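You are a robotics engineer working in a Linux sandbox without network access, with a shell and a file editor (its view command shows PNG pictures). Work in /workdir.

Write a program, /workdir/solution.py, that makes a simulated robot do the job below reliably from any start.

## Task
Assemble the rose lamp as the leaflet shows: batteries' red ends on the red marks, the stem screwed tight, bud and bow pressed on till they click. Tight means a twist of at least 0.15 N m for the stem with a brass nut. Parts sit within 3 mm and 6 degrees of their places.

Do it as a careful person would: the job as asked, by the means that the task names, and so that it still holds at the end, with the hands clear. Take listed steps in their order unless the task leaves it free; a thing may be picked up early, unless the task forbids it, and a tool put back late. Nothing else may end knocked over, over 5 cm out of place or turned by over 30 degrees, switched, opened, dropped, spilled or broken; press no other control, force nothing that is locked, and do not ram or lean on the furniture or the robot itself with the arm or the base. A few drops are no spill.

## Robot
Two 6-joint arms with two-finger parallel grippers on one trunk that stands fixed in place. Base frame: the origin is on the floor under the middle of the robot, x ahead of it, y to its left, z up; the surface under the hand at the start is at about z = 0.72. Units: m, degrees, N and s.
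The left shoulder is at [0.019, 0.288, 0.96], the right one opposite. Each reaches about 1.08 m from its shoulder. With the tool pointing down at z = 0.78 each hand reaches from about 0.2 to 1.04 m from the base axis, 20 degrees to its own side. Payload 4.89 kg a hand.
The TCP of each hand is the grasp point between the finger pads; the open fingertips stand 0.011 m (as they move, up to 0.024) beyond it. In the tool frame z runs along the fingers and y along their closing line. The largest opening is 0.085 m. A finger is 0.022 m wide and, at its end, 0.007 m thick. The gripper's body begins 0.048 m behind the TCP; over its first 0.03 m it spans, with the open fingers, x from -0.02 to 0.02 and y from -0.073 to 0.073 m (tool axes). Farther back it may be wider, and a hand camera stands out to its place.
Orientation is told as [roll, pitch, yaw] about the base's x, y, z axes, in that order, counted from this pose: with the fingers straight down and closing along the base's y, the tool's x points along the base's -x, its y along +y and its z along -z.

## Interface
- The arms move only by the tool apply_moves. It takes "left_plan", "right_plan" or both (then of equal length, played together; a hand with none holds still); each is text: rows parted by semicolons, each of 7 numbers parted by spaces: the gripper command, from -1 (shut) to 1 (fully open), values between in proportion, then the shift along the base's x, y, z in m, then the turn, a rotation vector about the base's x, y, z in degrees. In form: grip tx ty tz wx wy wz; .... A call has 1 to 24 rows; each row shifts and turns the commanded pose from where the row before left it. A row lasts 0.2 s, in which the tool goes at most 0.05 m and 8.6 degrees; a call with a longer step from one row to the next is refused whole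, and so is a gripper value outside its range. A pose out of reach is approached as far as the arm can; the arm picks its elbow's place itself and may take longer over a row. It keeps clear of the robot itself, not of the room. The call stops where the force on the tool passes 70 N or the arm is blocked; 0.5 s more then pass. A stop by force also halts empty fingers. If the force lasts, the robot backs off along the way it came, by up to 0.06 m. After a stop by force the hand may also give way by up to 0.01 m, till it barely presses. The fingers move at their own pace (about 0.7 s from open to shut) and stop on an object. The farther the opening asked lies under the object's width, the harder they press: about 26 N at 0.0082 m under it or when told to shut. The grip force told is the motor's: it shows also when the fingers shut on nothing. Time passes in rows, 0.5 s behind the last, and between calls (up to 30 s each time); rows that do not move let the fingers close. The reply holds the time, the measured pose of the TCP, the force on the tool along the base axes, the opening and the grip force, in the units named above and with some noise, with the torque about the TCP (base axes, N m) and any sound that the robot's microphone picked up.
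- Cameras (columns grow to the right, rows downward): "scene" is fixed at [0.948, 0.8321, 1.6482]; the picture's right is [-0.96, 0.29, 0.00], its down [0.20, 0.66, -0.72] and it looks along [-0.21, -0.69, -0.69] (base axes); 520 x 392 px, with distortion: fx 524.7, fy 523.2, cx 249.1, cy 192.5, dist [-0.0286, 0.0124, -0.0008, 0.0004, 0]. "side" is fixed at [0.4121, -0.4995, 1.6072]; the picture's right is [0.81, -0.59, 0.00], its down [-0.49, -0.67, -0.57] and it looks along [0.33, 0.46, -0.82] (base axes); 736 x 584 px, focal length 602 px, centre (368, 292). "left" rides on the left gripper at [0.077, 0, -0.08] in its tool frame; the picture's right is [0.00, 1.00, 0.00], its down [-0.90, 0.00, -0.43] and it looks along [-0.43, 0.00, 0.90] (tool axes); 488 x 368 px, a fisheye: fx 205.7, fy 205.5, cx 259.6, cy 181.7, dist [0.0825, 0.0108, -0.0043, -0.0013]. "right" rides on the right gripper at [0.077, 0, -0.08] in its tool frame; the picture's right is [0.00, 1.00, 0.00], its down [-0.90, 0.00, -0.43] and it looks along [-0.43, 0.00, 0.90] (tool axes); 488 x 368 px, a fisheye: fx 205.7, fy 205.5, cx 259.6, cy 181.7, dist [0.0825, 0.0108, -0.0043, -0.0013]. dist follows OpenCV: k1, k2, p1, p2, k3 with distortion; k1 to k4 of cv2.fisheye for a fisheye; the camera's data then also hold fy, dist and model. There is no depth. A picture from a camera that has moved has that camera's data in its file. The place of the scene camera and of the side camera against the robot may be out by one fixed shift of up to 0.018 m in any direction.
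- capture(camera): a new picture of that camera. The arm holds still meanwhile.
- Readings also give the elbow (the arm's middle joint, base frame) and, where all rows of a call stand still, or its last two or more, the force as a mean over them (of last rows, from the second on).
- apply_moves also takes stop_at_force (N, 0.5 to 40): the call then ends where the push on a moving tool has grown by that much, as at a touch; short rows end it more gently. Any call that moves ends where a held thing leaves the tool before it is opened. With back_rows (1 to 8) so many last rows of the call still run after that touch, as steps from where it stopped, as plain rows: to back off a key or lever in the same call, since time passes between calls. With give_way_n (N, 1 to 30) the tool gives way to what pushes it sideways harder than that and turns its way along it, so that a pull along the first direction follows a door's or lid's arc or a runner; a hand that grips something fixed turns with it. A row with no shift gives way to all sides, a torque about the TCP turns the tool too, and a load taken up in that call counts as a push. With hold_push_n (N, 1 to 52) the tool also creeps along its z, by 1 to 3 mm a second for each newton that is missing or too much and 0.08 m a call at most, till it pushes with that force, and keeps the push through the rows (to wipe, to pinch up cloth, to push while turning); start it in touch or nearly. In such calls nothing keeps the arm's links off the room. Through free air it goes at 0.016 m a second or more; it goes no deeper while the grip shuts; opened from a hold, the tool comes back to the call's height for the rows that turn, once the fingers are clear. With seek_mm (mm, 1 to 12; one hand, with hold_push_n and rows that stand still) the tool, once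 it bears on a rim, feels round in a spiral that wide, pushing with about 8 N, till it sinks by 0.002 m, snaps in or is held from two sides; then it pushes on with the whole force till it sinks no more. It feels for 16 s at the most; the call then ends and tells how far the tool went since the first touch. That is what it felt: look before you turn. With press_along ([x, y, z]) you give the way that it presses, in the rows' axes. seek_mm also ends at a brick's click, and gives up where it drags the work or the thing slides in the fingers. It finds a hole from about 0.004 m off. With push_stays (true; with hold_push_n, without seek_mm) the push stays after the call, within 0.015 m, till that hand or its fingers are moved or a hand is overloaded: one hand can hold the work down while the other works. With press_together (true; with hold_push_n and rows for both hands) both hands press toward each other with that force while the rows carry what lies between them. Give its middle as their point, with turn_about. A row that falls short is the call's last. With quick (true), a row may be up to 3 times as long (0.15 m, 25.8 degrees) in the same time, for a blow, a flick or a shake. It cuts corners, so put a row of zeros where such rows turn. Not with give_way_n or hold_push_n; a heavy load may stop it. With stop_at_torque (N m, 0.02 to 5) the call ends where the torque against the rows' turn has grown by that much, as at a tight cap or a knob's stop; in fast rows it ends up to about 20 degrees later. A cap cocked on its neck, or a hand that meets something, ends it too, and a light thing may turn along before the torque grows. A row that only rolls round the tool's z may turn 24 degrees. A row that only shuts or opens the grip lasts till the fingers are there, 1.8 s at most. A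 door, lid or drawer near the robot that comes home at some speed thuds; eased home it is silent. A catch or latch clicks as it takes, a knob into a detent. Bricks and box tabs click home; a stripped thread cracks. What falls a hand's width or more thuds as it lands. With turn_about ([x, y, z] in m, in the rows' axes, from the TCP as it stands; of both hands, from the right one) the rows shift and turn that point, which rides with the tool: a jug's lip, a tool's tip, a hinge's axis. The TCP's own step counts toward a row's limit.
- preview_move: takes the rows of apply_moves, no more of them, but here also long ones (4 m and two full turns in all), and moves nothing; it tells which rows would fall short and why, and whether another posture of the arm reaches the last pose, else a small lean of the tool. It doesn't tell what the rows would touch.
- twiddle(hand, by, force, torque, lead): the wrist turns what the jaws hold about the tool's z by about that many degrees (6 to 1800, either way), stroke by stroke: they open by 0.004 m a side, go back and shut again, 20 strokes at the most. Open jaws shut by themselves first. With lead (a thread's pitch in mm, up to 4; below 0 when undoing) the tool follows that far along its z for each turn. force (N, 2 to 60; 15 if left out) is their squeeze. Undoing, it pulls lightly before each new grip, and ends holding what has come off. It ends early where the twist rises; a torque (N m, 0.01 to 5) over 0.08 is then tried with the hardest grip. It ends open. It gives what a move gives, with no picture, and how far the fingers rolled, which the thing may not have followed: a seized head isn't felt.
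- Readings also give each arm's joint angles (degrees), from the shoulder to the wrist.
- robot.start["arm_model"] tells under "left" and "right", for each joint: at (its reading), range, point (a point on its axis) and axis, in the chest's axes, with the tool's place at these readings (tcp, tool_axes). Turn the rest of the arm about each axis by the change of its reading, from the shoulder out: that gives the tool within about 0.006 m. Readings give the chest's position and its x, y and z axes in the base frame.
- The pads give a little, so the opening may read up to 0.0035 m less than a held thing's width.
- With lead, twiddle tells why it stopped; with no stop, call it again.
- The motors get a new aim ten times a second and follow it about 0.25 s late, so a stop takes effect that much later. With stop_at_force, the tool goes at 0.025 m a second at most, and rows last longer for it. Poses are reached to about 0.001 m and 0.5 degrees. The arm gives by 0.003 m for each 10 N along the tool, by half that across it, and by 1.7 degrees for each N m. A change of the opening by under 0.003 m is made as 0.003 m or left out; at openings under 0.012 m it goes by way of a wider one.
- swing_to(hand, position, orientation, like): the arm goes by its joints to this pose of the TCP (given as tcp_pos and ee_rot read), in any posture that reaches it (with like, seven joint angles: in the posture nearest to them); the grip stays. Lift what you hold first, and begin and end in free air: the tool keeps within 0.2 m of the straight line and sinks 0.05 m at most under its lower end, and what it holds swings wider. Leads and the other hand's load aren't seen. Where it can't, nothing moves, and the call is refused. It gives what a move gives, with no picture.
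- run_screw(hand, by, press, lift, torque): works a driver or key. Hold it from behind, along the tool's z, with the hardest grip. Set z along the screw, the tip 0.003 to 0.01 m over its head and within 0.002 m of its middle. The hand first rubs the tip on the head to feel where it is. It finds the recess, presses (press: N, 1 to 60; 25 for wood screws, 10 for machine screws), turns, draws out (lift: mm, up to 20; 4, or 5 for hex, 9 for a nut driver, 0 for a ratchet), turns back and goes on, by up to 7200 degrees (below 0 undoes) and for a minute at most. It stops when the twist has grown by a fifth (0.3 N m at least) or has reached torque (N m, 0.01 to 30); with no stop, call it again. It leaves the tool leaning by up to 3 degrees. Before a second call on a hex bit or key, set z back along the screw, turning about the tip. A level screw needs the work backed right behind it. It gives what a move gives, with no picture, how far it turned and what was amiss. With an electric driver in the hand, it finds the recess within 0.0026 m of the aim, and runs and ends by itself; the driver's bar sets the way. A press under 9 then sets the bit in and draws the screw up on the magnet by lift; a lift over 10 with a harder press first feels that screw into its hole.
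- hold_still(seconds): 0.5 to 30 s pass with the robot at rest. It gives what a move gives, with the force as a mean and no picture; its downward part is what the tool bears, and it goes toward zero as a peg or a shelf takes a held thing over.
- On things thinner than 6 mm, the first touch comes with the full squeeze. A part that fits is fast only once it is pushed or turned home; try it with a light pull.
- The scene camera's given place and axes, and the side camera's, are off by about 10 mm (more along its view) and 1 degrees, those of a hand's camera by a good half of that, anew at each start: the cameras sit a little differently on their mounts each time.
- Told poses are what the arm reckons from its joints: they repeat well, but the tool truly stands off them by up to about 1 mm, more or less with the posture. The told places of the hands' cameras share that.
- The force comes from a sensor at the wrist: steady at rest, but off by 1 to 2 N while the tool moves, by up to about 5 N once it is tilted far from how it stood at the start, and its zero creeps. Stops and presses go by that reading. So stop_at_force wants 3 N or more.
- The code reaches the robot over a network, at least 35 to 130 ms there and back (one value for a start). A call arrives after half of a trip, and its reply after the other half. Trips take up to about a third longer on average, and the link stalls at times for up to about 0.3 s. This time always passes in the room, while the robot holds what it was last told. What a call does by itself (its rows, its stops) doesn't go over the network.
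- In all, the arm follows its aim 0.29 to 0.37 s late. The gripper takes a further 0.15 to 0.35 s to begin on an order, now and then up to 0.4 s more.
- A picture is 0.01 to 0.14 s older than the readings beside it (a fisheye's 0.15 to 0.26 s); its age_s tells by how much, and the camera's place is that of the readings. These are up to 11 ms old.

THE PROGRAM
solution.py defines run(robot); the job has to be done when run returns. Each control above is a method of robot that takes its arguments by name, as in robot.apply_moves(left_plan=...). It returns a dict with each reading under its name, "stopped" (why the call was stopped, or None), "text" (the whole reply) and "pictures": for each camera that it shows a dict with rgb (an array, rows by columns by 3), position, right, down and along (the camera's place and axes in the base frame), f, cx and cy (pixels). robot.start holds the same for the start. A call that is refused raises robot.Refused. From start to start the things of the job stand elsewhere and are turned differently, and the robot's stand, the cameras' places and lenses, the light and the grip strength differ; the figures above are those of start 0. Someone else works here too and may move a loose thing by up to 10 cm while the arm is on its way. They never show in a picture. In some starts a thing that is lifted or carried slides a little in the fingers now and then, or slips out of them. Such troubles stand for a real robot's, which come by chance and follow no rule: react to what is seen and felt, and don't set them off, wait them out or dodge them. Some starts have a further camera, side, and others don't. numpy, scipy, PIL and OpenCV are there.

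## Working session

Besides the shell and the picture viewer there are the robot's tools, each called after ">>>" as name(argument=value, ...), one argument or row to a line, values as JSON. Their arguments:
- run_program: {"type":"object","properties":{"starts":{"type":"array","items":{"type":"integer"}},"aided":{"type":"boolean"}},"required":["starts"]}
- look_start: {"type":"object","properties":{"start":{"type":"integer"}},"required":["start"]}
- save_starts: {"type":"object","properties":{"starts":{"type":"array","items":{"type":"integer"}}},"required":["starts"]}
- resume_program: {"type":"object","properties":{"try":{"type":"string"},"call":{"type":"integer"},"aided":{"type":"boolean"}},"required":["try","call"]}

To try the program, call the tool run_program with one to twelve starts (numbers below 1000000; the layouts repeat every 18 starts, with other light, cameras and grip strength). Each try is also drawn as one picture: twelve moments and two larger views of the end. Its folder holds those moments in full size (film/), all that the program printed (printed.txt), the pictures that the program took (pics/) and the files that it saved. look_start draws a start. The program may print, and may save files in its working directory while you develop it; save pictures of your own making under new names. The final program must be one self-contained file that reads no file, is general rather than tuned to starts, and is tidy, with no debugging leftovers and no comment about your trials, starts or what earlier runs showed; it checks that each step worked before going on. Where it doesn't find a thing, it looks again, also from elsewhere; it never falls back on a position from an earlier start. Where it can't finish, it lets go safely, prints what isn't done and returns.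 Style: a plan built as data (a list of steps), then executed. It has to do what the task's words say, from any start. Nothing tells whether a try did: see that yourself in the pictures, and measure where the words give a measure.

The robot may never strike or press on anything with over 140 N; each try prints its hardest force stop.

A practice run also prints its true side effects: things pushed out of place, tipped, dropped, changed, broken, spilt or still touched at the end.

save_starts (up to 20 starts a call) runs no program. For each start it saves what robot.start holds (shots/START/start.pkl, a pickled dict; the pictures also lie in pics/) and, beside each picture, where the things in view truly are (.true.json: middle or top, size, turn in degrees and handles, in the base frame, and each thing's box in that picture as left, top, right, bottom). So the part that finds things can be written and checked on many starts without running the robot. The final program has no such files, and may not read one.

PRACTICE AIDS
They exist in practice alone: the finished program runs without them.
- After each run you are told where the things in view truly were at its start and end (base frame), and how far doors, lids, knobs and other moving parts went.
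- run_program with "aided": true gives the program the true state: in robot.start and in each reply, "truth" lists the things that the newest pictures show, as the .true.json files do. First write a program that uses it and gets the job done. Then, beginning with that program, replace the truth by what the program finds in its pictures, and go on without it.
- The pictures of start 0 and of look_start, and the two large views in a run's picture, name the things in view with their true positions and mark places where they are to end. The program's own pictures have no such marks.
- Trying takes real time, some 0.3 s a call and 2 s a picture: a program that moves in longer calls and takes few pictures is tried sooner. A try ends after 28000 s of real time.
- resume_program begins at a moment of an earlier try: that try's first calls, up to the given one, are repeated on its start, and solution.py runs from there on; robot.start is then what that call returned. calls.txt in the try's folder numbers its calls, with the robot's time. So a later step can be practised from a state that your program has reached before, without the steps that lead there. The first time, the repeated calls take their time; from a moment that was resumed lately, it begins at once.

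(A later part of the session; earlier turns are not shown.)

View /workdir/v/a.png

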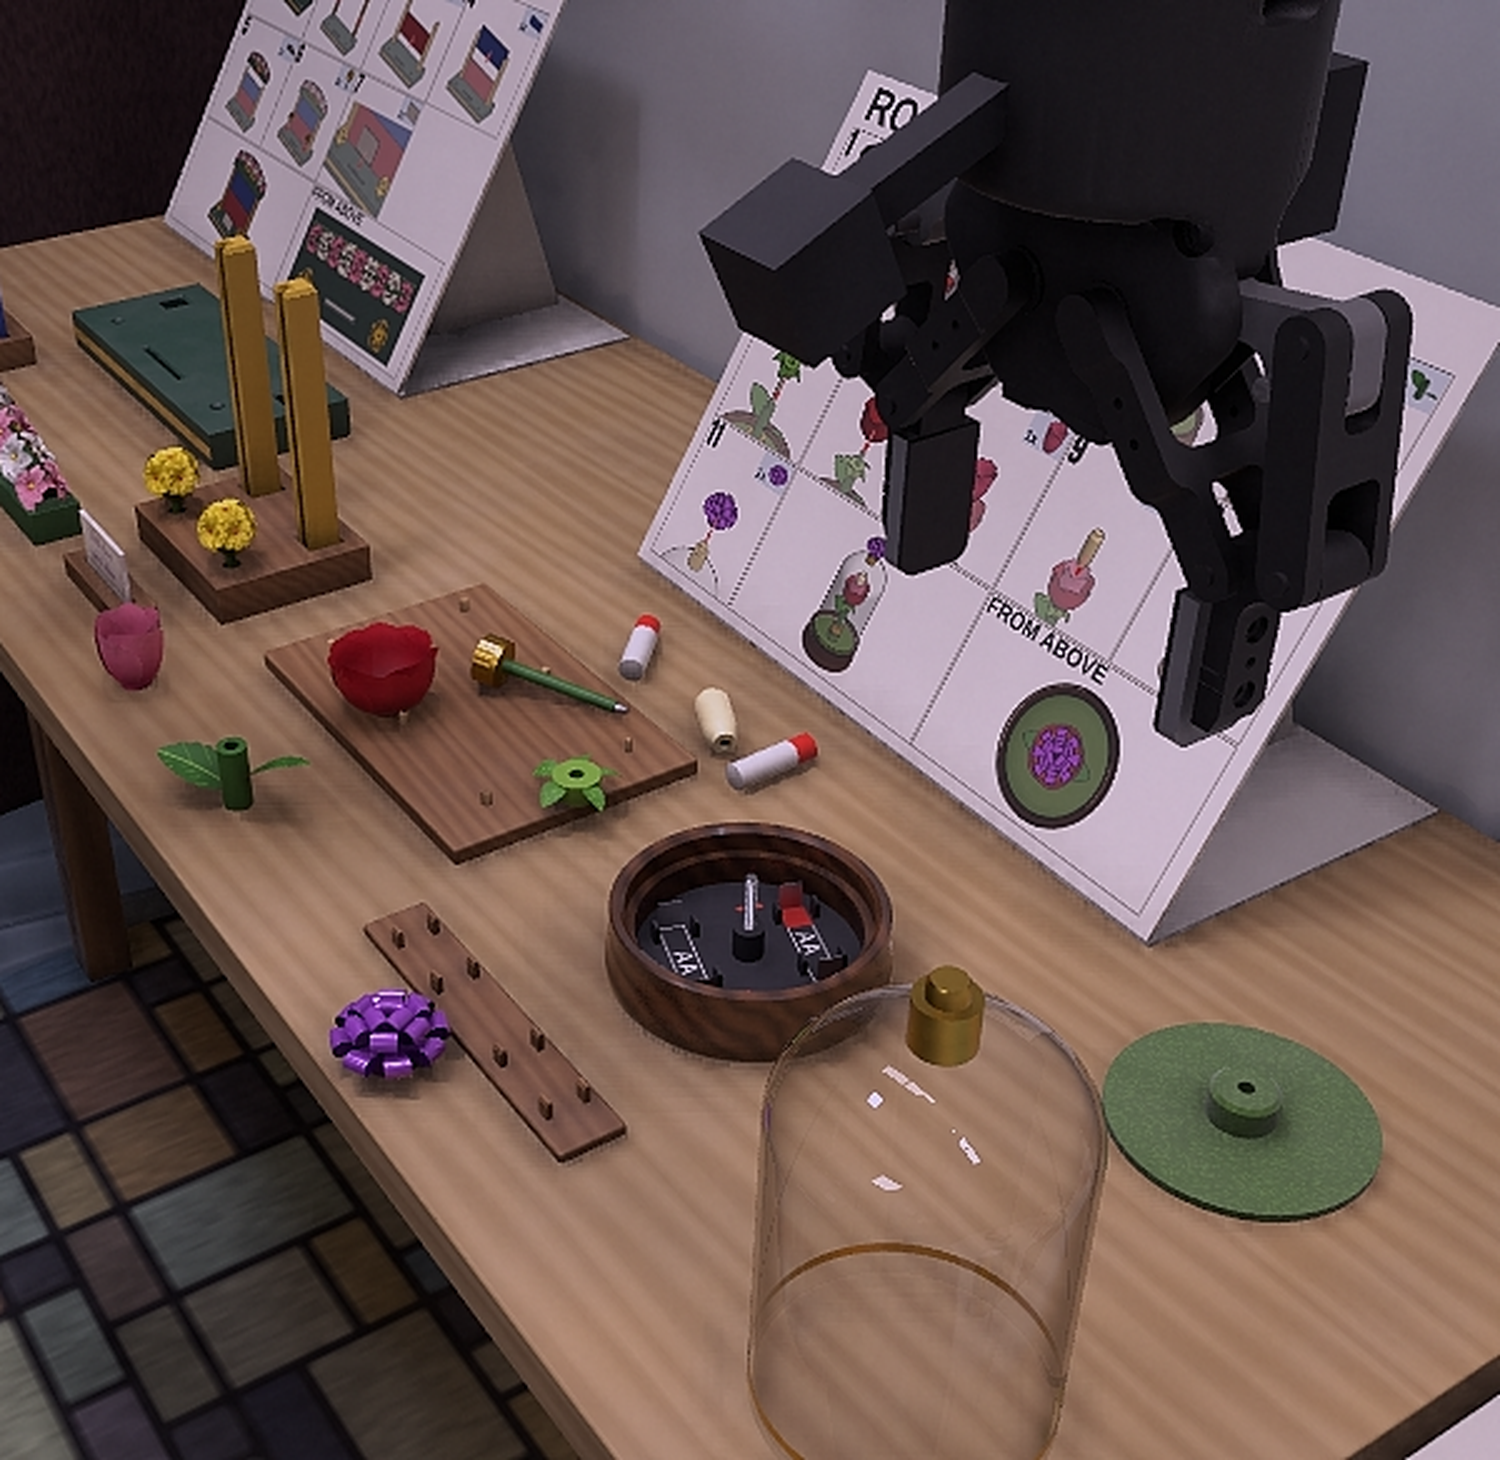

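View /workdir/v/b.png

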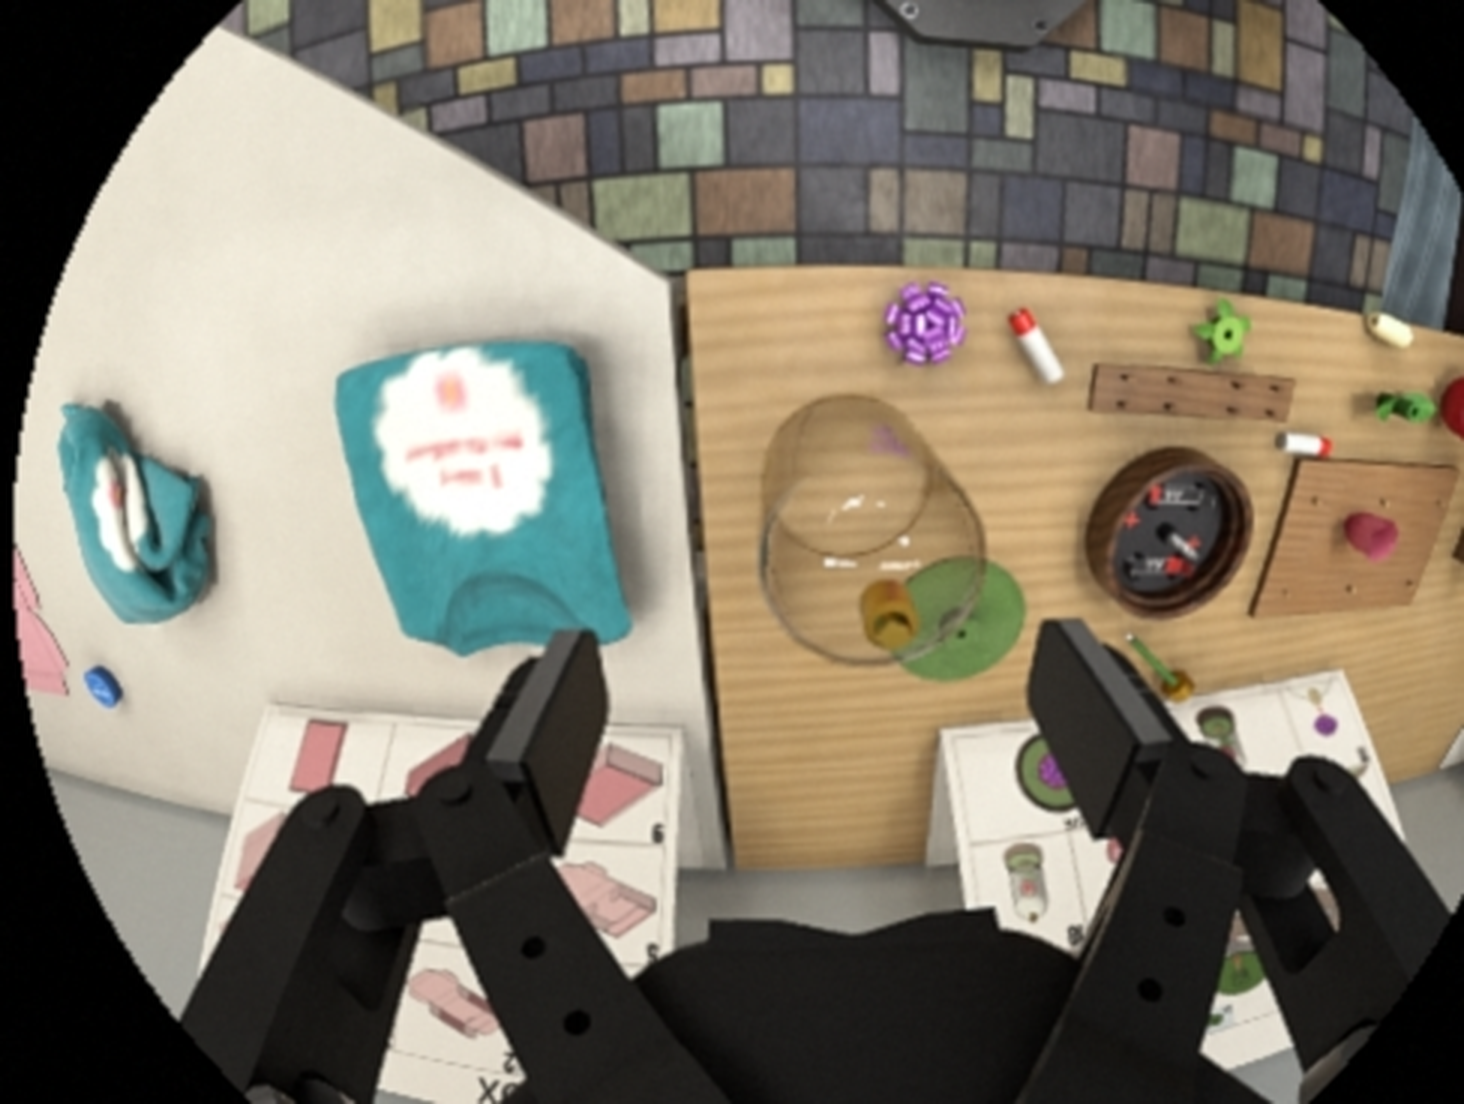

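```bash
cd /workdir && mkdir -p dev && cat > dev/lib0.py <<'E'
import numpy as np, cv2, pickle, time
from scipy.spatial.transform import Rotation as Rot
DOWN=np.diag([-1.,1.,-1.])
def rv(v): return Rot.from_rotvec(np.asarray(v,float),degrees=True).as_matrix()
def Rz(a): return rv([0,0,a])
def Ry(a): return rv([0,a,0])
def Rx(a): return rv([a,0,0])
def logR(R): return Rot.from_matrix(R).as_rotvec(degrees=True)
class Bot:
    def __init__(s,robot):
        s.r=robot; s.last=robot.start; s.g={h:s.last[h+'_opening']/0.0425-1 for h in('left','right')}
        for h in s.g:
            s.g[h]=min(1,s.g[h])
            if s.last[h+'_finger_force']>5: s.g[h]=-1
        s.shots=[]; s.T={}; s.note(robot.start)
    def note(s,r):
        s.last={**s.last,**r}
        if r.get('truth'):
            tt=r['truth']; tt=tt['things'] if isinstance(tt,dict) else tt
            new={}
            for t in tt: new.setdefault(t['name'],[]).append(t)
            s.T.update(new)
        return r
    def tr(s,key):
        return [t for n in s.T if key in n for t in s.T[n]]
    def ptr(s,*keys):
        for k in keys:
            for t in s.tr(k): print('   TRUE',t['name'],t['centre'],t['yaw'],t['tilt'],t['foot_top_z'])
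    def pose(s,h):
        return np.array(s.last[h+'_tcp_pos']), Rot.from_euler('xyz',s.last[h+'_ee_rot'],degrees=True).as_matrix()@DOWN
    def show(s,h,tag=''):
        l=s.last
        extra=[x for x in l['text'].split('\n') if not x.startswith(('left_','right_','chest','time'))]
        print(tag,'t',l['time'],h,l[h+'_tcp_pos'],l[h+'_ee_rot'],'F',l[h+'_ft_force'],'M',l[h+'_moment'],'op',l[h+'_opening'],l[h+'_finger_force'],l['stopped'],extra)
    def rows(s,h,rows,**k):
        txt='; '.join(' '.join('%.5f'%x for x in r) for r in rows)
        return s.note(s.r.apply_moves(**{h+'_plan':txt},**k))
    def go(s,h,p=None,R=None,step=0.045,turn=8,still=0,**k):
        p0,R0=s.pose(h)
        p=p0 if p is None else np.array(p,float); R=R0 if R is None else R
        w=logR(R@R0.T); d=p-p0
        n=max(1,int(np.ceil(max(np.linalg.norm(d)/step,np.linalg.norm(w)/turn))))
        rows=[[s.g[h],*(d/n),*(w/n)]]*n+[[s.g[h],0,0,0,0,0,0]]*still
        for i in range(0,len(rows),24):
            r=s.rows(h,rows[i:i+24],**k)
            if r['stopped']: break
        return r
    def by(s,h,d,**k): return s.go(h,s.pose(h)[0]+d,**k)
    def grip(s,h,w):
        s.g[h]=float(np.clip(w/0.0425-1,-1,1))
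        return s.rows(h,[[s.g[h],0,0,0,0,0,0]])
    def cap(s,cam,tag=''):
        r=s.note(s.r.capture(camera=cam))
        s.shots.append(dict(tag=tag,cam=cam,pic=r['pictures'][cam],read={k:v for k,v in s.last.items() if k not in('pictures','arm_model')}))
        return r
    def save(s): pickle.dump(s.shots,open('shots.pkl','wb'))
CAMP=np.array([0.077,0,-0.08]); CAMZ=np.array([-0.4293,0,0.9031])
def look(b,h,target,dist,R,tag=''):
    p=np.array(target)-R@CAMZ*dist-R@CAMP
    b.go(h,p,R,still=1); b.show(h,tag); b.cap(h,tag)
E
cat > dev/e1.py <<'E'
def run(robot):
    b=Bot(robot); h='right'
    print(robot.start.keys()); print(type(robot.start['truth']), [x for x in dir(robot) if not x.startswith('_')])
    t=time.time()
    r=b.go('left',[0.45,0.4,1.06]); print(r.keys(), r['pictures'].keys(), r['text'],time.time()-t)
    r=b.go(h,[0.6,-0.1,1.0]); b.show(h)
    t=time.time(); r=b.cap(h); print(r.keys(),r['text'],time.time()-t)
    base=np.array(b.tr('lamp base')[0]['centre'])
    for y in (-0.13,0,0.13):
        for x,z in ((0.97,0.94),(0.93,0.84)):
            b.go(h,[x-0.03,y,z+0.04],Ry(-25)@DOWN,still=1); b.show(h); b.cap(h,'leaflet')
    b.go(h,[0.8,0,0.95],DOWN)
    for yaw in (0,60,-60):
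        b.go(h,base+[0,0,0.06],Rz(yaw)@DOWN,still=1); b.show(h); b.cap(h,'base')
    b.go(h,base+[0.07,0,0.06],DOWN,still=1); b.show(h); b.cap(h,'base')
    for k in ('brass nut','bud','calyx','red petal','sleeve','bow'):
        c=np.array(b.tr(k)[0]['centre'])
        b.go(h,[c[0],c[1],0.80],DOWN,still=1); b.show(h); b.cap(h,k)
        b.cap('side',k)
    for w in (0.06,0.04,0.02,0.0):
        b.grip(h,w); b.show(h); b.cap(h,'grip')
    r=robot.preview_move(right_plan='1 0.5 0.3 0 0 0 0; 1 0 0 0 0 90 0'); print(r)
    b.save()
E
cat dev/lib0.py dev/e1.py > solution.py
```

```text
(no output)
```

>>> run_program(
  starts=[13],
  aided=true,
)

```text
start 13: the program ran to its end; ended at 47 s after 51 calls; force stops 0; side effects: none; picture: runs/002_start13/film.png
truly, at the start (base frame, m): round lamp base middle [0.786, -0.118, 0.745], turned -109.0 degrees; white battery with a red end middle [0.89, 0.125, 0.727], turned 45.0 degrees; white battery with a red end middle [0.885, -0.003, 0.727], turned 2.0 degrees; moss green cover middle [0.895, -0.301, 0.729], turned -136.0 degrees; sleeve with two leaves middle [0.649, 0.12, 0.737], turned 132.0 degrees; pale green calyx middle [0.785, 0.022, 0.738], turned 51.0 degrees; wide red petal cup middle [0.744, 0.142, 0.748], turned -116.0 degrees; narrow pink petal cup middle [0.648, 0.253, 0.739], turned 78.0 degrees; clear dome middle [0.699, -0.328, 0.813], turned 86.0 degrees; stem with a brass nut middle [0.822, 0.102, 0.739], turned -57.0 degrees; cream light bud middle [0.882, 0.04, 0.729], turned -25.0 degrees; purple rosette bow middle [0.628, -0.083, 0.732], turned -172.0 degrees; gold grooved post middle [0.785, 0.305, 0.812], turned -180.0 degrees; yellow posy middle [0.73, 0.305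, 0.754], turned -90.0 degrees; white name card middle [0.67, 0.345, 0.745], turned -90.0 degrees; folded teal t-shirt middle [0.75, -0.572, 0.751], turned -89.0 degrees
truly, at the end (base frame, m): round lamp base middle [0.786, -0.118, 0.745], turned -109.0 degrees; white battery with a red end middle [0.89, 0.125, 0.727], turned 45.0 degrees; white battery with a red end middle [0.885, -0.003, 0.727], turned 2.0 degrees; moss green cover middle [0.895, -0.301, 0.729], turned -136.0 degrees; sleeve with two leaves middle [0.649, 0.12, 0.737], turned 132.0 degrees; pale green calyx middle [0.785, 0.022, 0.738], turned 51.0 degrees; wide red petal cup middle [0.744, 0.142, 0.748], turned -116.0 degrees; narrow pink petal cup middle [0.648, 0.253, 0.739], turned 78.0 degrees; clear dome middle [0.699, -0.328, 0.813], turned 86.0 degrees; stem with a brass nut middle [0.822, 0.102, 0.739], turned -57.0 degrees; cream light bud middle [0.882, 0.04, 0.729], turned -25.0 degrees; purple rosette bow middle [0.628, -0.083, 0.732], turned -172.0 degrees; white name card middle [0.67, 0.345, 0.745], turned -90.0 degrees; yellow posy middle [0.73, 0.305, 0.754], turned -90.0 degrees; yellow posy middle [0.73, 0.385, 0.754], turned -90.0 degrees; pink flower crown middle [0.67, 0.55, 0.751], turned -90.0 degrees
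t by 0.321 m and 0.0 degrees; no clear posture reaches the last pose from here)', 'truth': [{'name': 'round lamp base', 'centre': [0.786, -0.118, 0.745], 'size': [0.124, 0.124, 0.05], 'yaw': -109.0, 'tilt': 0, 'foot_top_z': [0.72, 0.77]}, {'name': 'white battery with a red end', 'centre': [0.89, 0.125, 0.727], 'size': [0.05, 0.014, 0.014], 'yaw': 45.0, 'tilt': 0, 'foot_top_z': [0.72, 0.734]}, {'name': 'white battery with a red end', 'centre': [0.885, -0.003, 0.727], 'size': [0.05, 0.014, 0.014], 'yaw': 2.0, 'tilt': 0, 'foot_top_z': [0.72, 0.734]}, {'name': 'moss green cover', 'centre': [0.895, -0.301, 0.729], 'size': [0.107, 0.107, 0.018], 'yaw': -136.0, 'tilt': 0, 'foot_top_z': [0.72, 0.738]}, {'name': 'sleeve with two leaves', 'centre': [0.649, 0.12, 0.737], 'size': [0.082, 0.024, 0.034], 'yaw': 132.0, 'tilt': 0, 'foot_top_z': [0.72, 0.754]}, {'name': 'pale green calyx', 'centre': [0.785, 0.022, 0.738], 'size': [0.044, 0.046, 0.015], 'yaw': 51.0, 'tilt': 0, 'foot_top_z': [0.73, 0.745]}, {'name': 'wide red petal cup', 'centre': [0.744, 0.142, 0.748], 'size': [0.055, 0.055, 0.034], 'yaw': -116.0, 'tilt': 4, 'foot_top_z': [0.728, 0.767]}, {'name': 'narrow pink petal cup', 'centre': [0.648, 0.253, 0.739], 'size': [0.036, 0.036, 0.038], 'yaw': 78.0, 'tilt': 0, 'foot_top_z': [0.72, 0.758]}, {'name': 'clear dome', 'centre': [0.699, -0.328, 0.813], 'size': [0.107, 0.107, 0.186], 'yaw': 86.0, 'tilt': 0, 'foot_top_z': [0.72, 0.906]}, {'name': 'stem with a brass nut', 'centre': [0.822, 0.102, 0.739], 'size': [0.026, 0.026, 0.085], 'yaw': -57.0, 'tilt': 98, 'foot_top_z': [0.72, 0.758]}, {'name': 'cream light bud', 'centre': [0.882, 0.04, 0.729], 'size': [0.018, 0.018, 0.044], 'yaw': -25.0, 'tilt': 90, 'foot_top_z': [0.716, 0.742]}, {'name': 'purple rosette bow', 'centre': [0.628,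 -0.083, 0.732], 'size': [0.046, 0.046, 0.025], 'yaw': -172.0, 'tilt': 0, 'foot_top_z': [0.72, 0.745]}, {'name': 'white name card', 'centre': [0.67, 0.345, 0.745], 'size': [0.064, 0.003, 0.04], 'yaw': -90.0, 'tilt': 0, 'foot_top_z': [0.725, 0.765]}, {'name': 'yellow posy', 'centre': [0.73, 0.305, 0.754], 'size': [0.036, 0.034, 0.056], 'yaw': -90.0, 'tilt': 0, 'foot_top_z': [0.726, 0.782]}, {'name': 'yellow posy', 'centre': [0.73, 0.385, 0.754], 'size': [0.036, 0.034, 0.056], 'yaw': -90.0, 'tilt': 0, 'foot_top_z': [0.726, 0.782]}, {'name': 'pink flower crown', 'centre': [0.67, 0.55, 0.751], 'size': [0.236, 0.032, 0.062], 'yaw': -90.0, 'tilt': 0, 'foot_top_z': [0.72, 0.782]}], 'pictures': {}}
```

```bash
cd /workdir; ls runs/* runs/*/pics | head -70; cut -c1-600 runs/002_start13/printed.txt; head -5 runs/002_start13/calls.txt | cut -c1-300
```

```text
runs/002_start13:
calls.txt
film
film.png
pics
printed.txt
shots.pkl
solution.py

runs/002_start13/pics:
000_left.json
000_left.png
000_right.json
000_right.png
000_scene.json
000_scene.png
000_side.json
000_side.png
003_right.json
003_right.png
006_right.json
006_right.png
008_right.json
008_right.png
010_right.json
010_right.png
013_right.json
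013_right.png
015_right.json
015_right.png
017_right.json
017_right.png
021_right.json
021_right.png
023_right.json
023_right.png
026_right.json
026_right.png
028_right.json
028_right.png
030_right.json
030_right.png
032_side.json
032_side.png
034_right.json
034_right.png
035_side.json
035_side.png
037_right.json
037_right.png
038_side.json
038_side.png
040_right.json
040_right.png
041_side.json
041_side.png
044_right.json
044_right.png
045_side.json
045_side.png
047_right.json
047_right.png
048_side.json
048_side.png
051_right.json
051_right.png
053_right.json
053_right.png
055_right.json
055_right.png
dict_keys(['stopped', 'text', 'time', 'left_tcp_pos', 'left_ee_rot', 'left_ft_force', 'left_moment', 'left_opening', 'left_finger_force', 'left_joint angles', 'left_elbow', 'right_tcp_pos', 'right_ee_rot', 'right_ft_force', 'right_moment', 'right_opening', 'right_finger_force', 'right_joint angles', 'right_elbow', 'chest position', 'chest axes', 'truth', 'pictures', 'arm_model'])
<class 'list'> ['Refused', 'start']
dict_keys(['stopped', 'text', 'time', 'left_tcp_pos', 'left_ee_rot', 'left_ft_force', 'left_moment', 'left_opening', 'left_finger_force', 'left_joint angles', 'left_elbow', 'right_tcp_pos', 'right_ee_rot', 'right_ft_force', 'right_moment', 'right_opening', 'right_finger_force', 'right_joint angles', 'right_elbow', "left joints allow a turn about the tool's z of", 'chest position', 'chest axes', 'truth', 'pictures']) dict_keys([]) time: 2.0
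left_tcp_pos: [0.4504, 0.3999, 1.0603]
left_ee_rot: [-0.2, -0.1, 0.0]
left_ft_force: [-0.1, -0.7, -0.7]
left_moment: [0.11, -0.01, 0.0]
left_opening: 0.0851
left_finger_force: 0.2
left_joint angles: [-17.3, -16.4, 0.0, 116.0, 99.7, 89.8, -17.2]
left_elbow: [-0.052, 0.378, 1.368]
right_tcp_pos: [0.6795, -0.3674, 1.0601]
right_ee_rot: [-0.1, -0.1, 0.0]
right_ft_force: [0.3, -0.4, 0.0]
right_moment: [0.07, 0.04, 0.0]
right_opening: 0.0851
right_finger_force: 0.0
right_joint angles: [-7.6, 16.5, 0.0, 83.2, 99.7, 90.1, -7.6]
right_elbow: [0.18, -0.429, 1.3679]
left joints allow a turn about the tool's z of: [150.0, -190.0]
chest position: [-0.0, 0.0001, 0.9601]
chest axes: [[1.0, 0.0001, 0.0001], [-0.0001, 1.0, 0.0], [-0.0001, 0.0, 1.0]] 1.2528111934661865
 t 4.1 right [0.5994, -0.0999, 1.0001] [-0.3, -0.1, 0.0] F [1.2, -0.5, 0.2] M [0.1, 0.16, -0.01] op 0.0851 0.1 None ["right joints allow a turn about the tool's z of: [150.0, -190.0]"]
dict_keys(['stopped', 'text', 'taken', 'truth', 'pictures']) taken 0.6910459995269775
 t 6.8 right [0.9406, -0.1309, 0.9796] [0.2, -24.9, -0.1] F [-0.6, -0.9, 0.2] M [0.11, -0.12, 0.08] op 0.0851 0.1 None ["right joints allow a turn about the tool's z of: [160.0, -180.0]"]
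 t 8.6 right [0.9, -0.1301, 0.8801] [0.2, -25.0, -0.2] F [-0.2, -0.2, 0.3] M [0.03, -0.05, 0.05] op 0.0851 0.1 None ["right joints allow a turn about the tool's z of: [160.0, -180.0]"]
 t 10.5 right [0.9396, -0.0001, 0.98] [-0.3, -24.9, 0.5] F [0.2, -0.7, -0.6] M [0.09, -0.08, 0.06] op 0.0851 0.0 None ["right joints allow a turn about the tool's z of: [150.0, -190.0]"]
 t 12.2 right [0.9005, 0.0003, 0.8806] [-0.2, -25.0, 0.0] F [-0.2, -1.3, 0.3] M [0.18, -0.07, 0.11] op 0.0851 0.0 None ["right joints allow a turn about the tool's z of: [150.0, -190.0]"]
 t 13.8 right [0.9216, 0.0726, 0.9364] [0.4, -25.2, -0.3] F [-0.4, -1.1, -0.1] M [0.15, -0.12, 0.08] op 0.0851 0.2 None ['right hand out of reach, approached as far as the arm can: row 3 (row 3: joint 3 at its end (1 is at the shoulder); short by 0.032 m and 0.0 degrees)', "right joints allow a turn about the tool's z of: [150.0, -190.0]"]
 t 15.1 right [0.9061, 0.1074, 0.9006] [0.5, -25.3, -0.3] F [0.0, -0.6, 0.2] M [0.08, -0.05, 0.06] op 0.0851 0.0 None ['right hand out of reach, approached as far as the arm can: row 2 (row 2: joint 3 at its end (1 is at the shoulder); short by 0.032 m and 0.0 degrees)', "right joints allow a turn about the tool's z of: [150.0, -200.0]"]
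 t 19.0 right [0.7863, -0.1183, 0.8044] [-0.1, -0.1, 0.2] F [0.0, 0.0, 0.7] M [0.03, 0.0, 0.01] op 0.0851 0.1 None ["right joints allow a turn about the tool's z of: [160.0, -180.0]"]
 t 21.7 right [0.7863, -0.1183, 0.8053] [-0.1, 0.0, 60.1] F [0.0, -0.1, 0.4] M [0.04, 0.0, 0.0] op 0.0851 0.1 None ["right joints allow a turn about the tool's z of: [220.0, -120.0]"]
 t 26.0 right [0.7863, -0.1183, 0.8052] [0.1, 0.0, -60.2] F [0.4, -0.2, 0.6] M [0.04, 0.05, -0.01] op 0.0851 0.0 None ["right joints allow a turn about the tool's z of: [100.0, -240.0]"]
 t 28.7 right [0.8554, -0.118, 0.8048] [0.0, 0.3, 0.1] F [0.1, -0.6, -0.3] M [0.08, 0.0, -0.01] op 0.0851 0.1 None ["right joints allow a turn about the tool's z of: [160.0, -180.0]"]
 t 31.0 right [0.822, 0.102, 0.8001] [-0.1, -0.3, 0.0] F [0.2, -0.8, 0.6] M [0.14, 0.01, 0.0] op 0.0851 0.2 None ["right joints allow a turn about the tool's z of: [150.0, -200.0]"]
 t 32.3 right [0.8287, 0.0932, 0.8001] [0.0, -0.4, 0.0] F [0.0, 0.0, 0.6] M [-0.01, -0.01, 0.0] op 0.0851 0.1 None ['right hand out of reach, approached as far as the arm can: row 1 (row 1: joint 3 at its end (1 is at the shoulder); short by 0.033 m and 0.0 degrees)', "right joints allow a turn about the tool's z of: [150.0, -200.0]"]
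 t 34.2 right [0.7845, 0.0215, 0.7999] [0.3, 0.0, 0.0] F [0.4, -0.4, 0.7] M [0.08, 0.06, -0.01] op 0.0851 0.0 None ["right joints allow a turn about the tool's z of: [150.0, -190.0]"]
 t 36.0 right [0.744, 0.1424, 0.7999] [-0.1, 0.0, -0.1] F [0.1, -1.4, 0.3] M [0.22, -0.01, -0.01] op 0.0851 0.0 None ["right joints allow a turn about the tool's z of: [140.0, -200.0]"]
 t 37.9 right [0.649, 0.1196, 0.8002] [-0.1, -0.1, -0.1] F [0.5, -0.7, -0.2] M [0.11, 0.07, -0.01] op 0.0851 0.1 None ["right joints allow a turn about the tool's z of: [140.0, -200.0]"]
 t 40.1 right [0.6279, -0.0827, 0.7998] [0.2, 0.3, 0.0] F [0.6, 0.1, -0.4] M [0.0, 0.1, 0.0] op 0.0851 0.0 None ["right joints allow a turn about the tool's z of: [150.0, -190.0]"]
 t 42.0 right [0.6279, -0.0827, 0.7998] [0.1, 0.3, 0.0] F [0.6, 0.0, -0.3] M [0.01, 0.08, 0.0] op 0.0605 0.1 None ["right joints allow a turn about the tool's z of: [150.0, -190.0]"]
 t 43.7 right [0.6279, -0.0827, 0.7998] [0.1, 0.3, 0.0] F [0.8, 0.0, -0.2] M [0.02, 0.12, 0.0] op 0.0403 0.1 None ["right joints allow a turn about the tool's z of: [150.0, -190.0]"]
 t 45.4 right [0.6278, -0.0827, 0.7998] [0.1, 0.3, 0.0] F [0.9, 0.0, -0.1] M [0.0, 0.13, 0.0] op 0.0198 0.1 None ["right joints allow a turn about the tool's z of: [150.0, -190.0]"]
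 t 46.9 right [0.6279, -0.0827, 0.7998] [0.1, 0.3, 0.0] F [0.7, 0.0, -0.2] M [0.01, 0.11, 0.0] op 0.0 21.0 None ["right joints allow a turn about the tool's z of: [150.0, -190.0]"]
{'stopped': None, 'text': 'right hand would fall short: row 1, 2 (row 1: joint 3 at its end (1 is at the shoulder); short by 0.321 m and 0.0 degrees; no clear posture reaches the last pose from here)', 'right hand would fall short': 'row 1, 2 (row 1: joint 3 at its end (1 is at the shoulder); short by 0.321 m and 0.0 degrees; no clear posture reaches the last pose from here)', 'truth': [{'name': 'round lamp base', 'centre': [0.786, -0.118, 0.745], 'size': [0.124, 0.124, 0.05], 'yaw': -109.0, 'tilt': 0, 'foot_top_z': [0.72, 0.77]}, {'name': 'white battery with a red end', 'centre': [0.89, 0.125
1 2.0 s apply_moves
2 4.1 s apply_moves
3 4.3 s capture
4 6.8 s apply_moves
5 7.0 s capture
```

```bash
cd /workdir && cat > mont.py <<'E'
import sys,pickle,numpy as np,cv2
def mont(ims,out,cols=3,scale=1.3,labels=None):
    ims=[cv2.resize(np.ascontiguousarray(i),None,fx=scale,fy=scale,interpolation=cv2.INTER_CUBIC if scale>1 else cv2.INTER_AREA) for i in ims]
    h=max(i.shape[0] for i in ims); w=max(i.shape[1] for i in ims)
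    cols=min(cols,len(ims))
    W=np.zeros((h*((len(ims)+cols-1)//cols),w*cols,3),np.uint8)
    for k,i in enumerate(ims):
        if i.ndim==2: i=np.dstack([i]*3)
        if labels: cv2.putText(i,str(labels[k]),(3,14),0,0.5,(255,255,0),1)
        W[k//cols*h:k//cols*h+i.shape[0],k%cols*w:k%cols*w+i.shape[1]]=i
    cv2.imwrite(out,W[...,::-1])
E
python3 -c "
from mont import *
S=pickle.load(open('runs/002_start13/shots.pkl','rb'))
print([(i,s['tag'],s['cam']) for i,s in enumerate(S)])
mont([S[i]['pic']['rgb'][::-1,::-1][60:] for i in (1,3,5,2,4,6)],'v/a.png',2,2)
mont([S[i]['pic']['rgb'][30:300,100:420] for i in (7,8,9,10)],'v/b.png',2,2.6)
"
```

```text
[(0, '', 'right'), (1, 'leaflet', 'right'), (2, 'leaflet', 'right'), (3, 'leaflet', 'right'), (4, 'leaflet', 'right'), (5, 'leaflet', 'right'), (6, 'leaflet', 'right'), (7, 'base', 'right'), (8, 'base', 'right'), (9, 'base', 'right'), (10, 'base', 'right'), (11, 'brass nut', 'right'), (12, 'brass nut', 'side'), (13, 'bud', 'right'), (14, 'bud', 'side'), (15, 'calyx', 'right'), (16, 'calyx', 'side'), (17, 'red petal', 'right'), (18, 'red petal', 'side'), (19, 'sleeve', 'right'), (20, 'sleeve', 'side'), (21, 'bow', 'right'), (22, 'bow', 'side'), (23, 'grip', 'right'), (24, 'grip', 'right'), (25, 'grip', 'right'), (26, 'grip', 'right')]
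```

View /workdir/v/a.png

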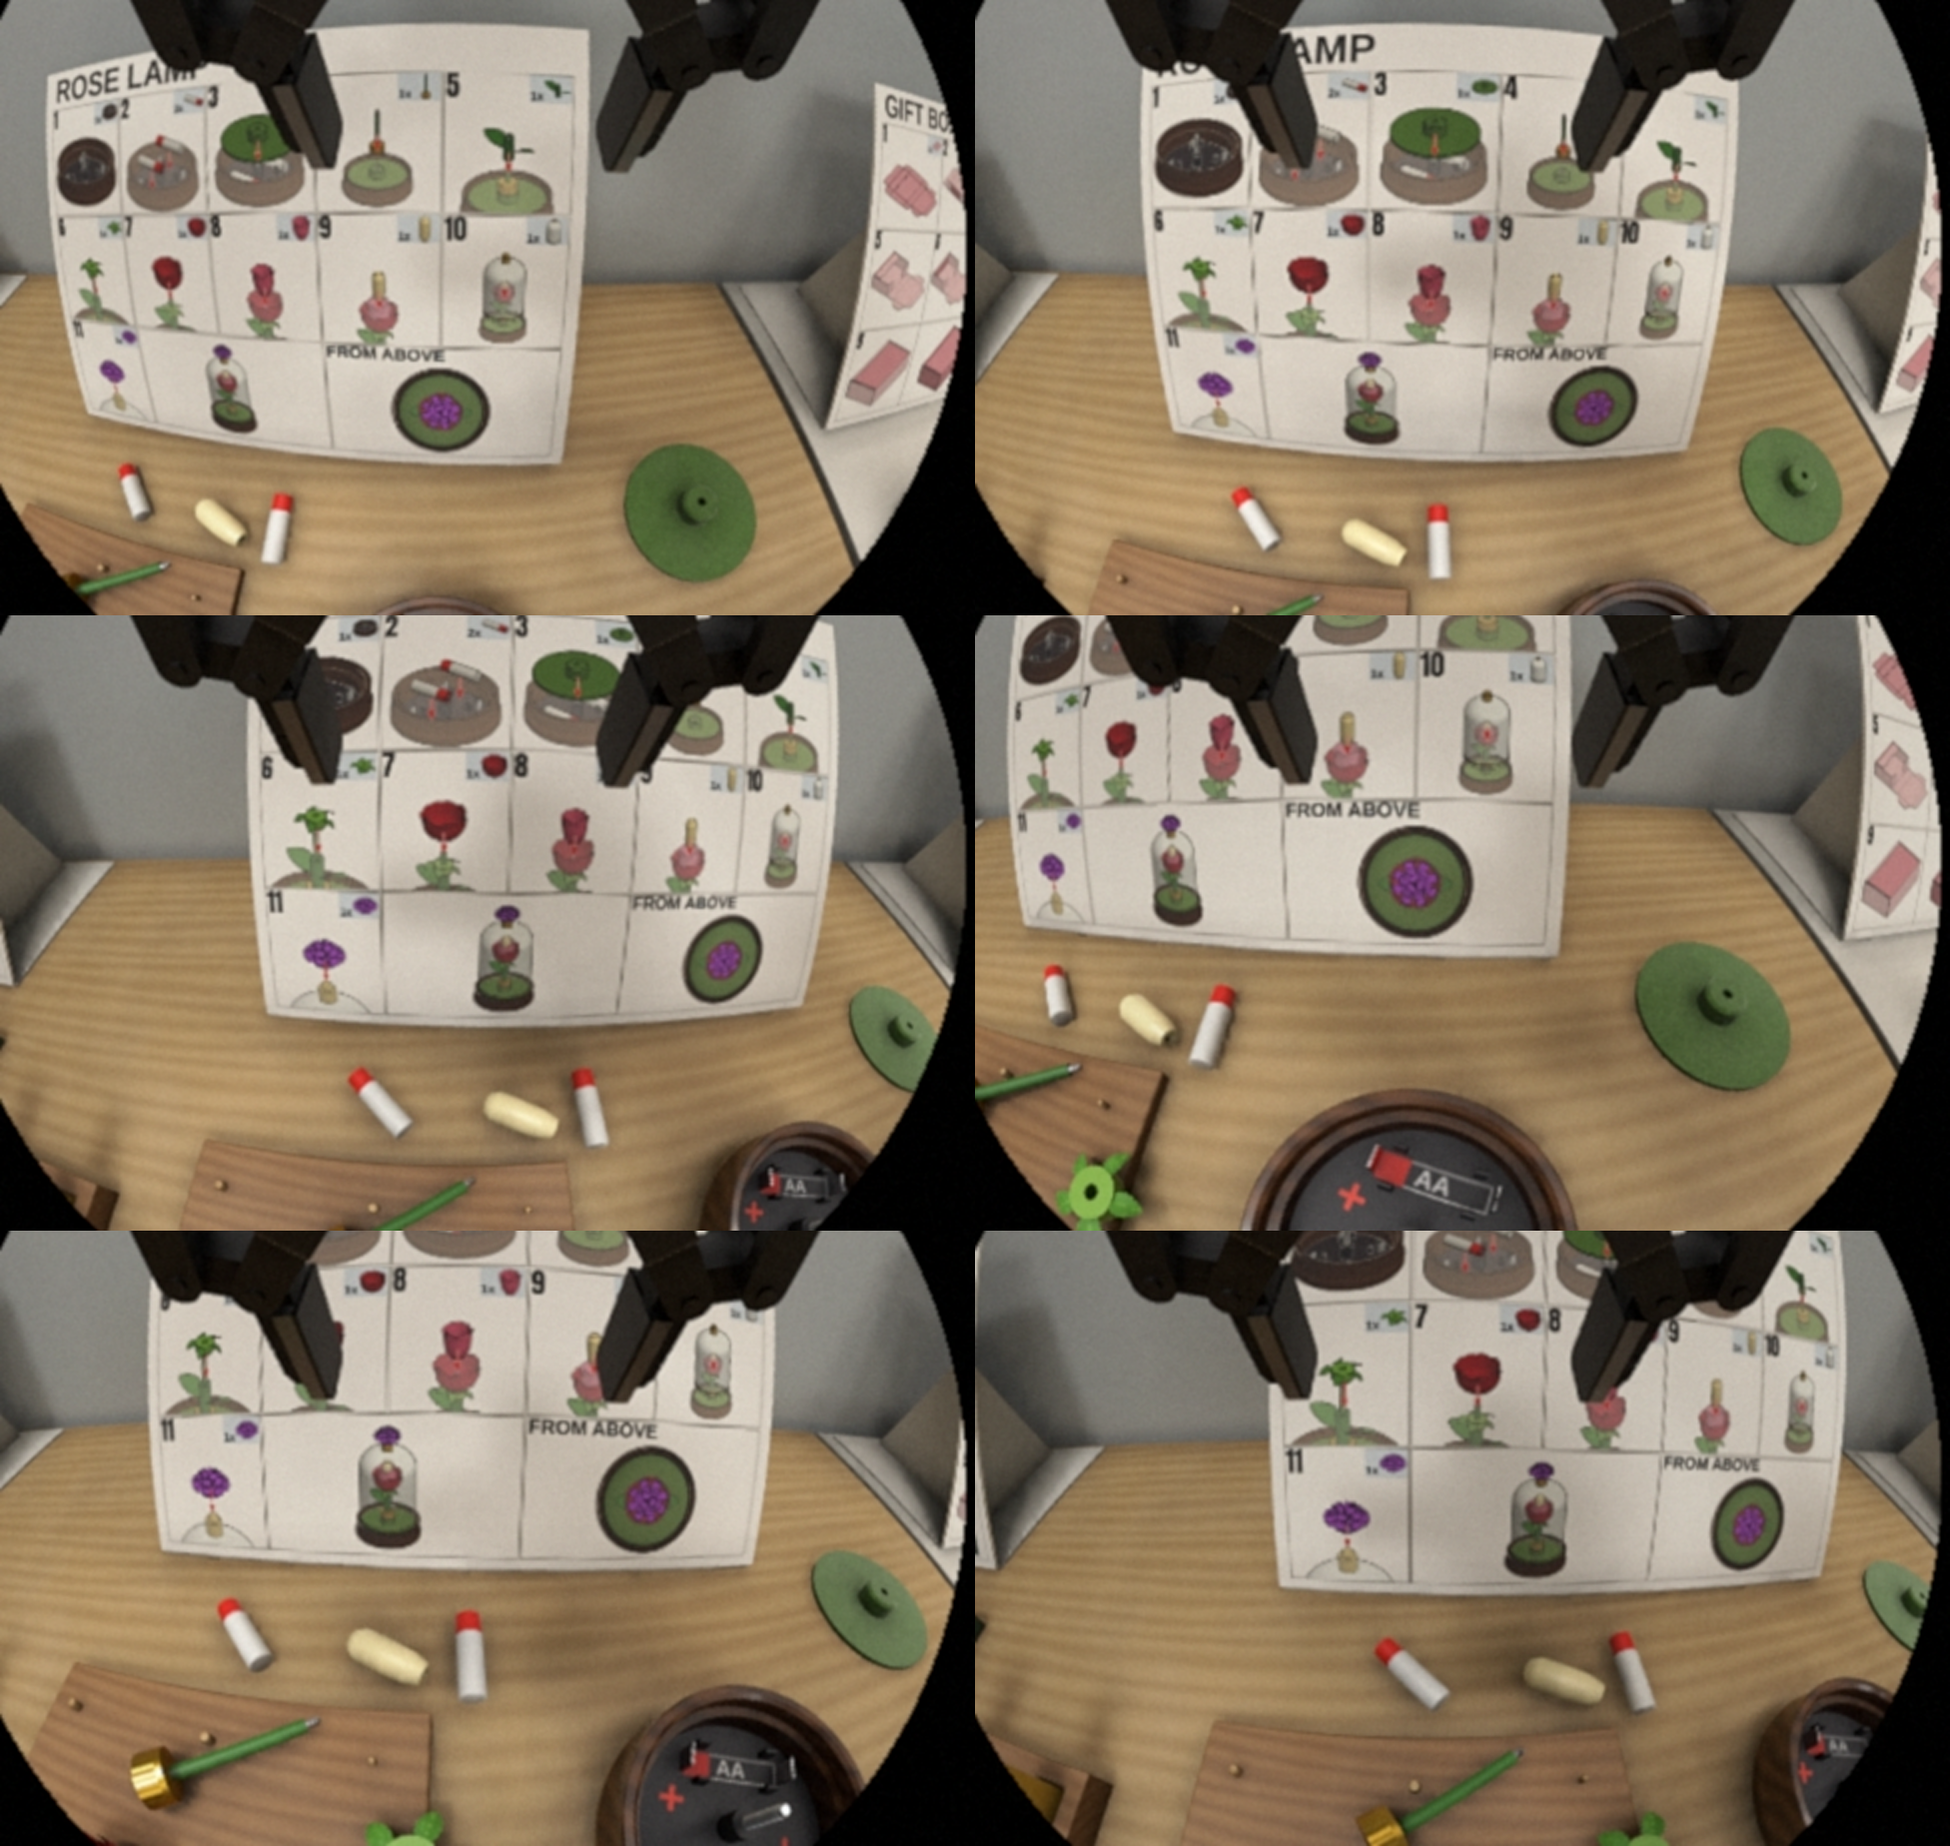

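View /workdir/v/b.png

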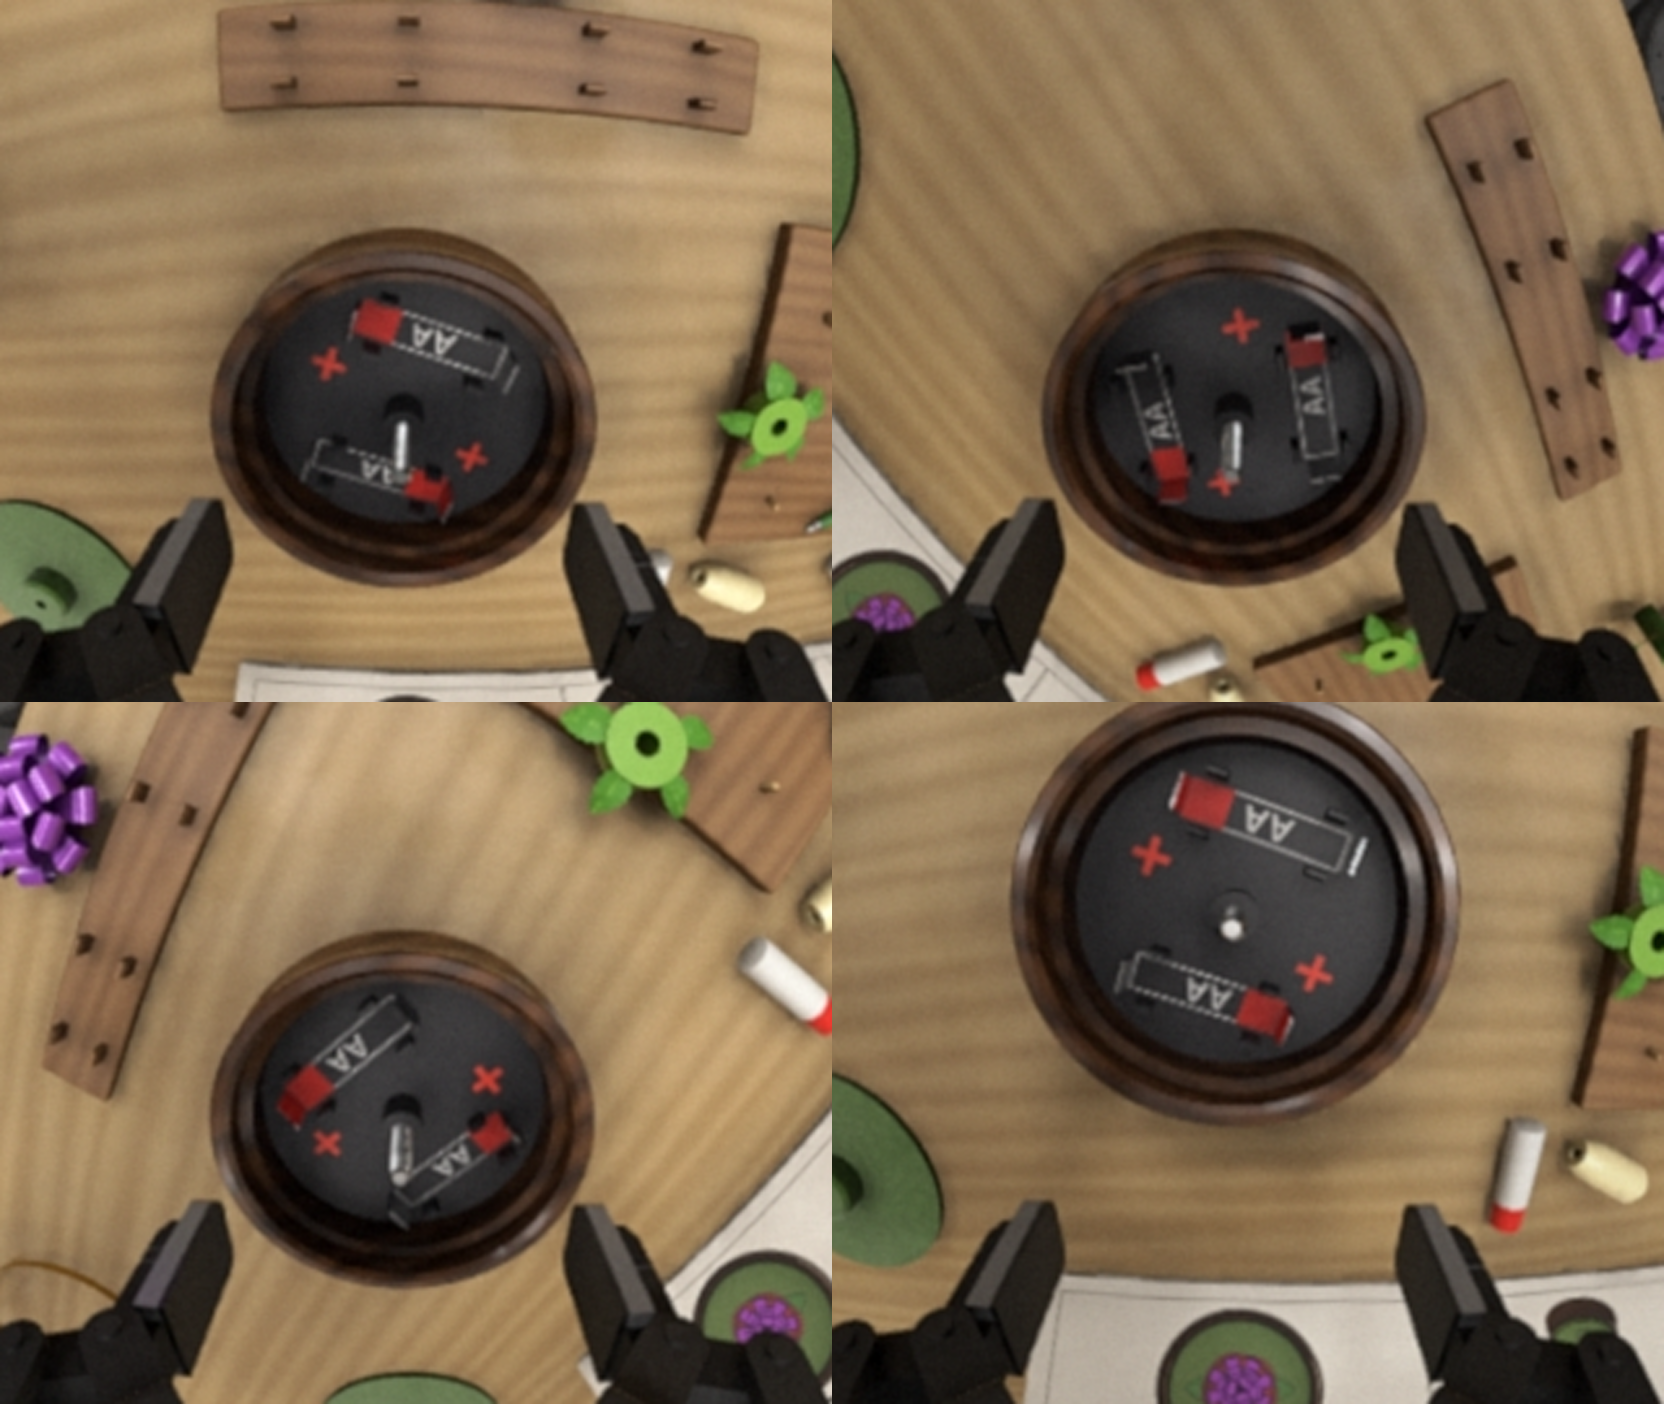

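```bash
cd /workdir && python3 -c "
from mont import *
S=pickle.load(open('runs/002_start13/shots.pkl','rb'))
mont([S[i]['pic']['rgb'][10:280,90:430] for i in (11,15,17,19,25,26)],'v/a.png',3,1.9)
"
```

```text
(no output)
```

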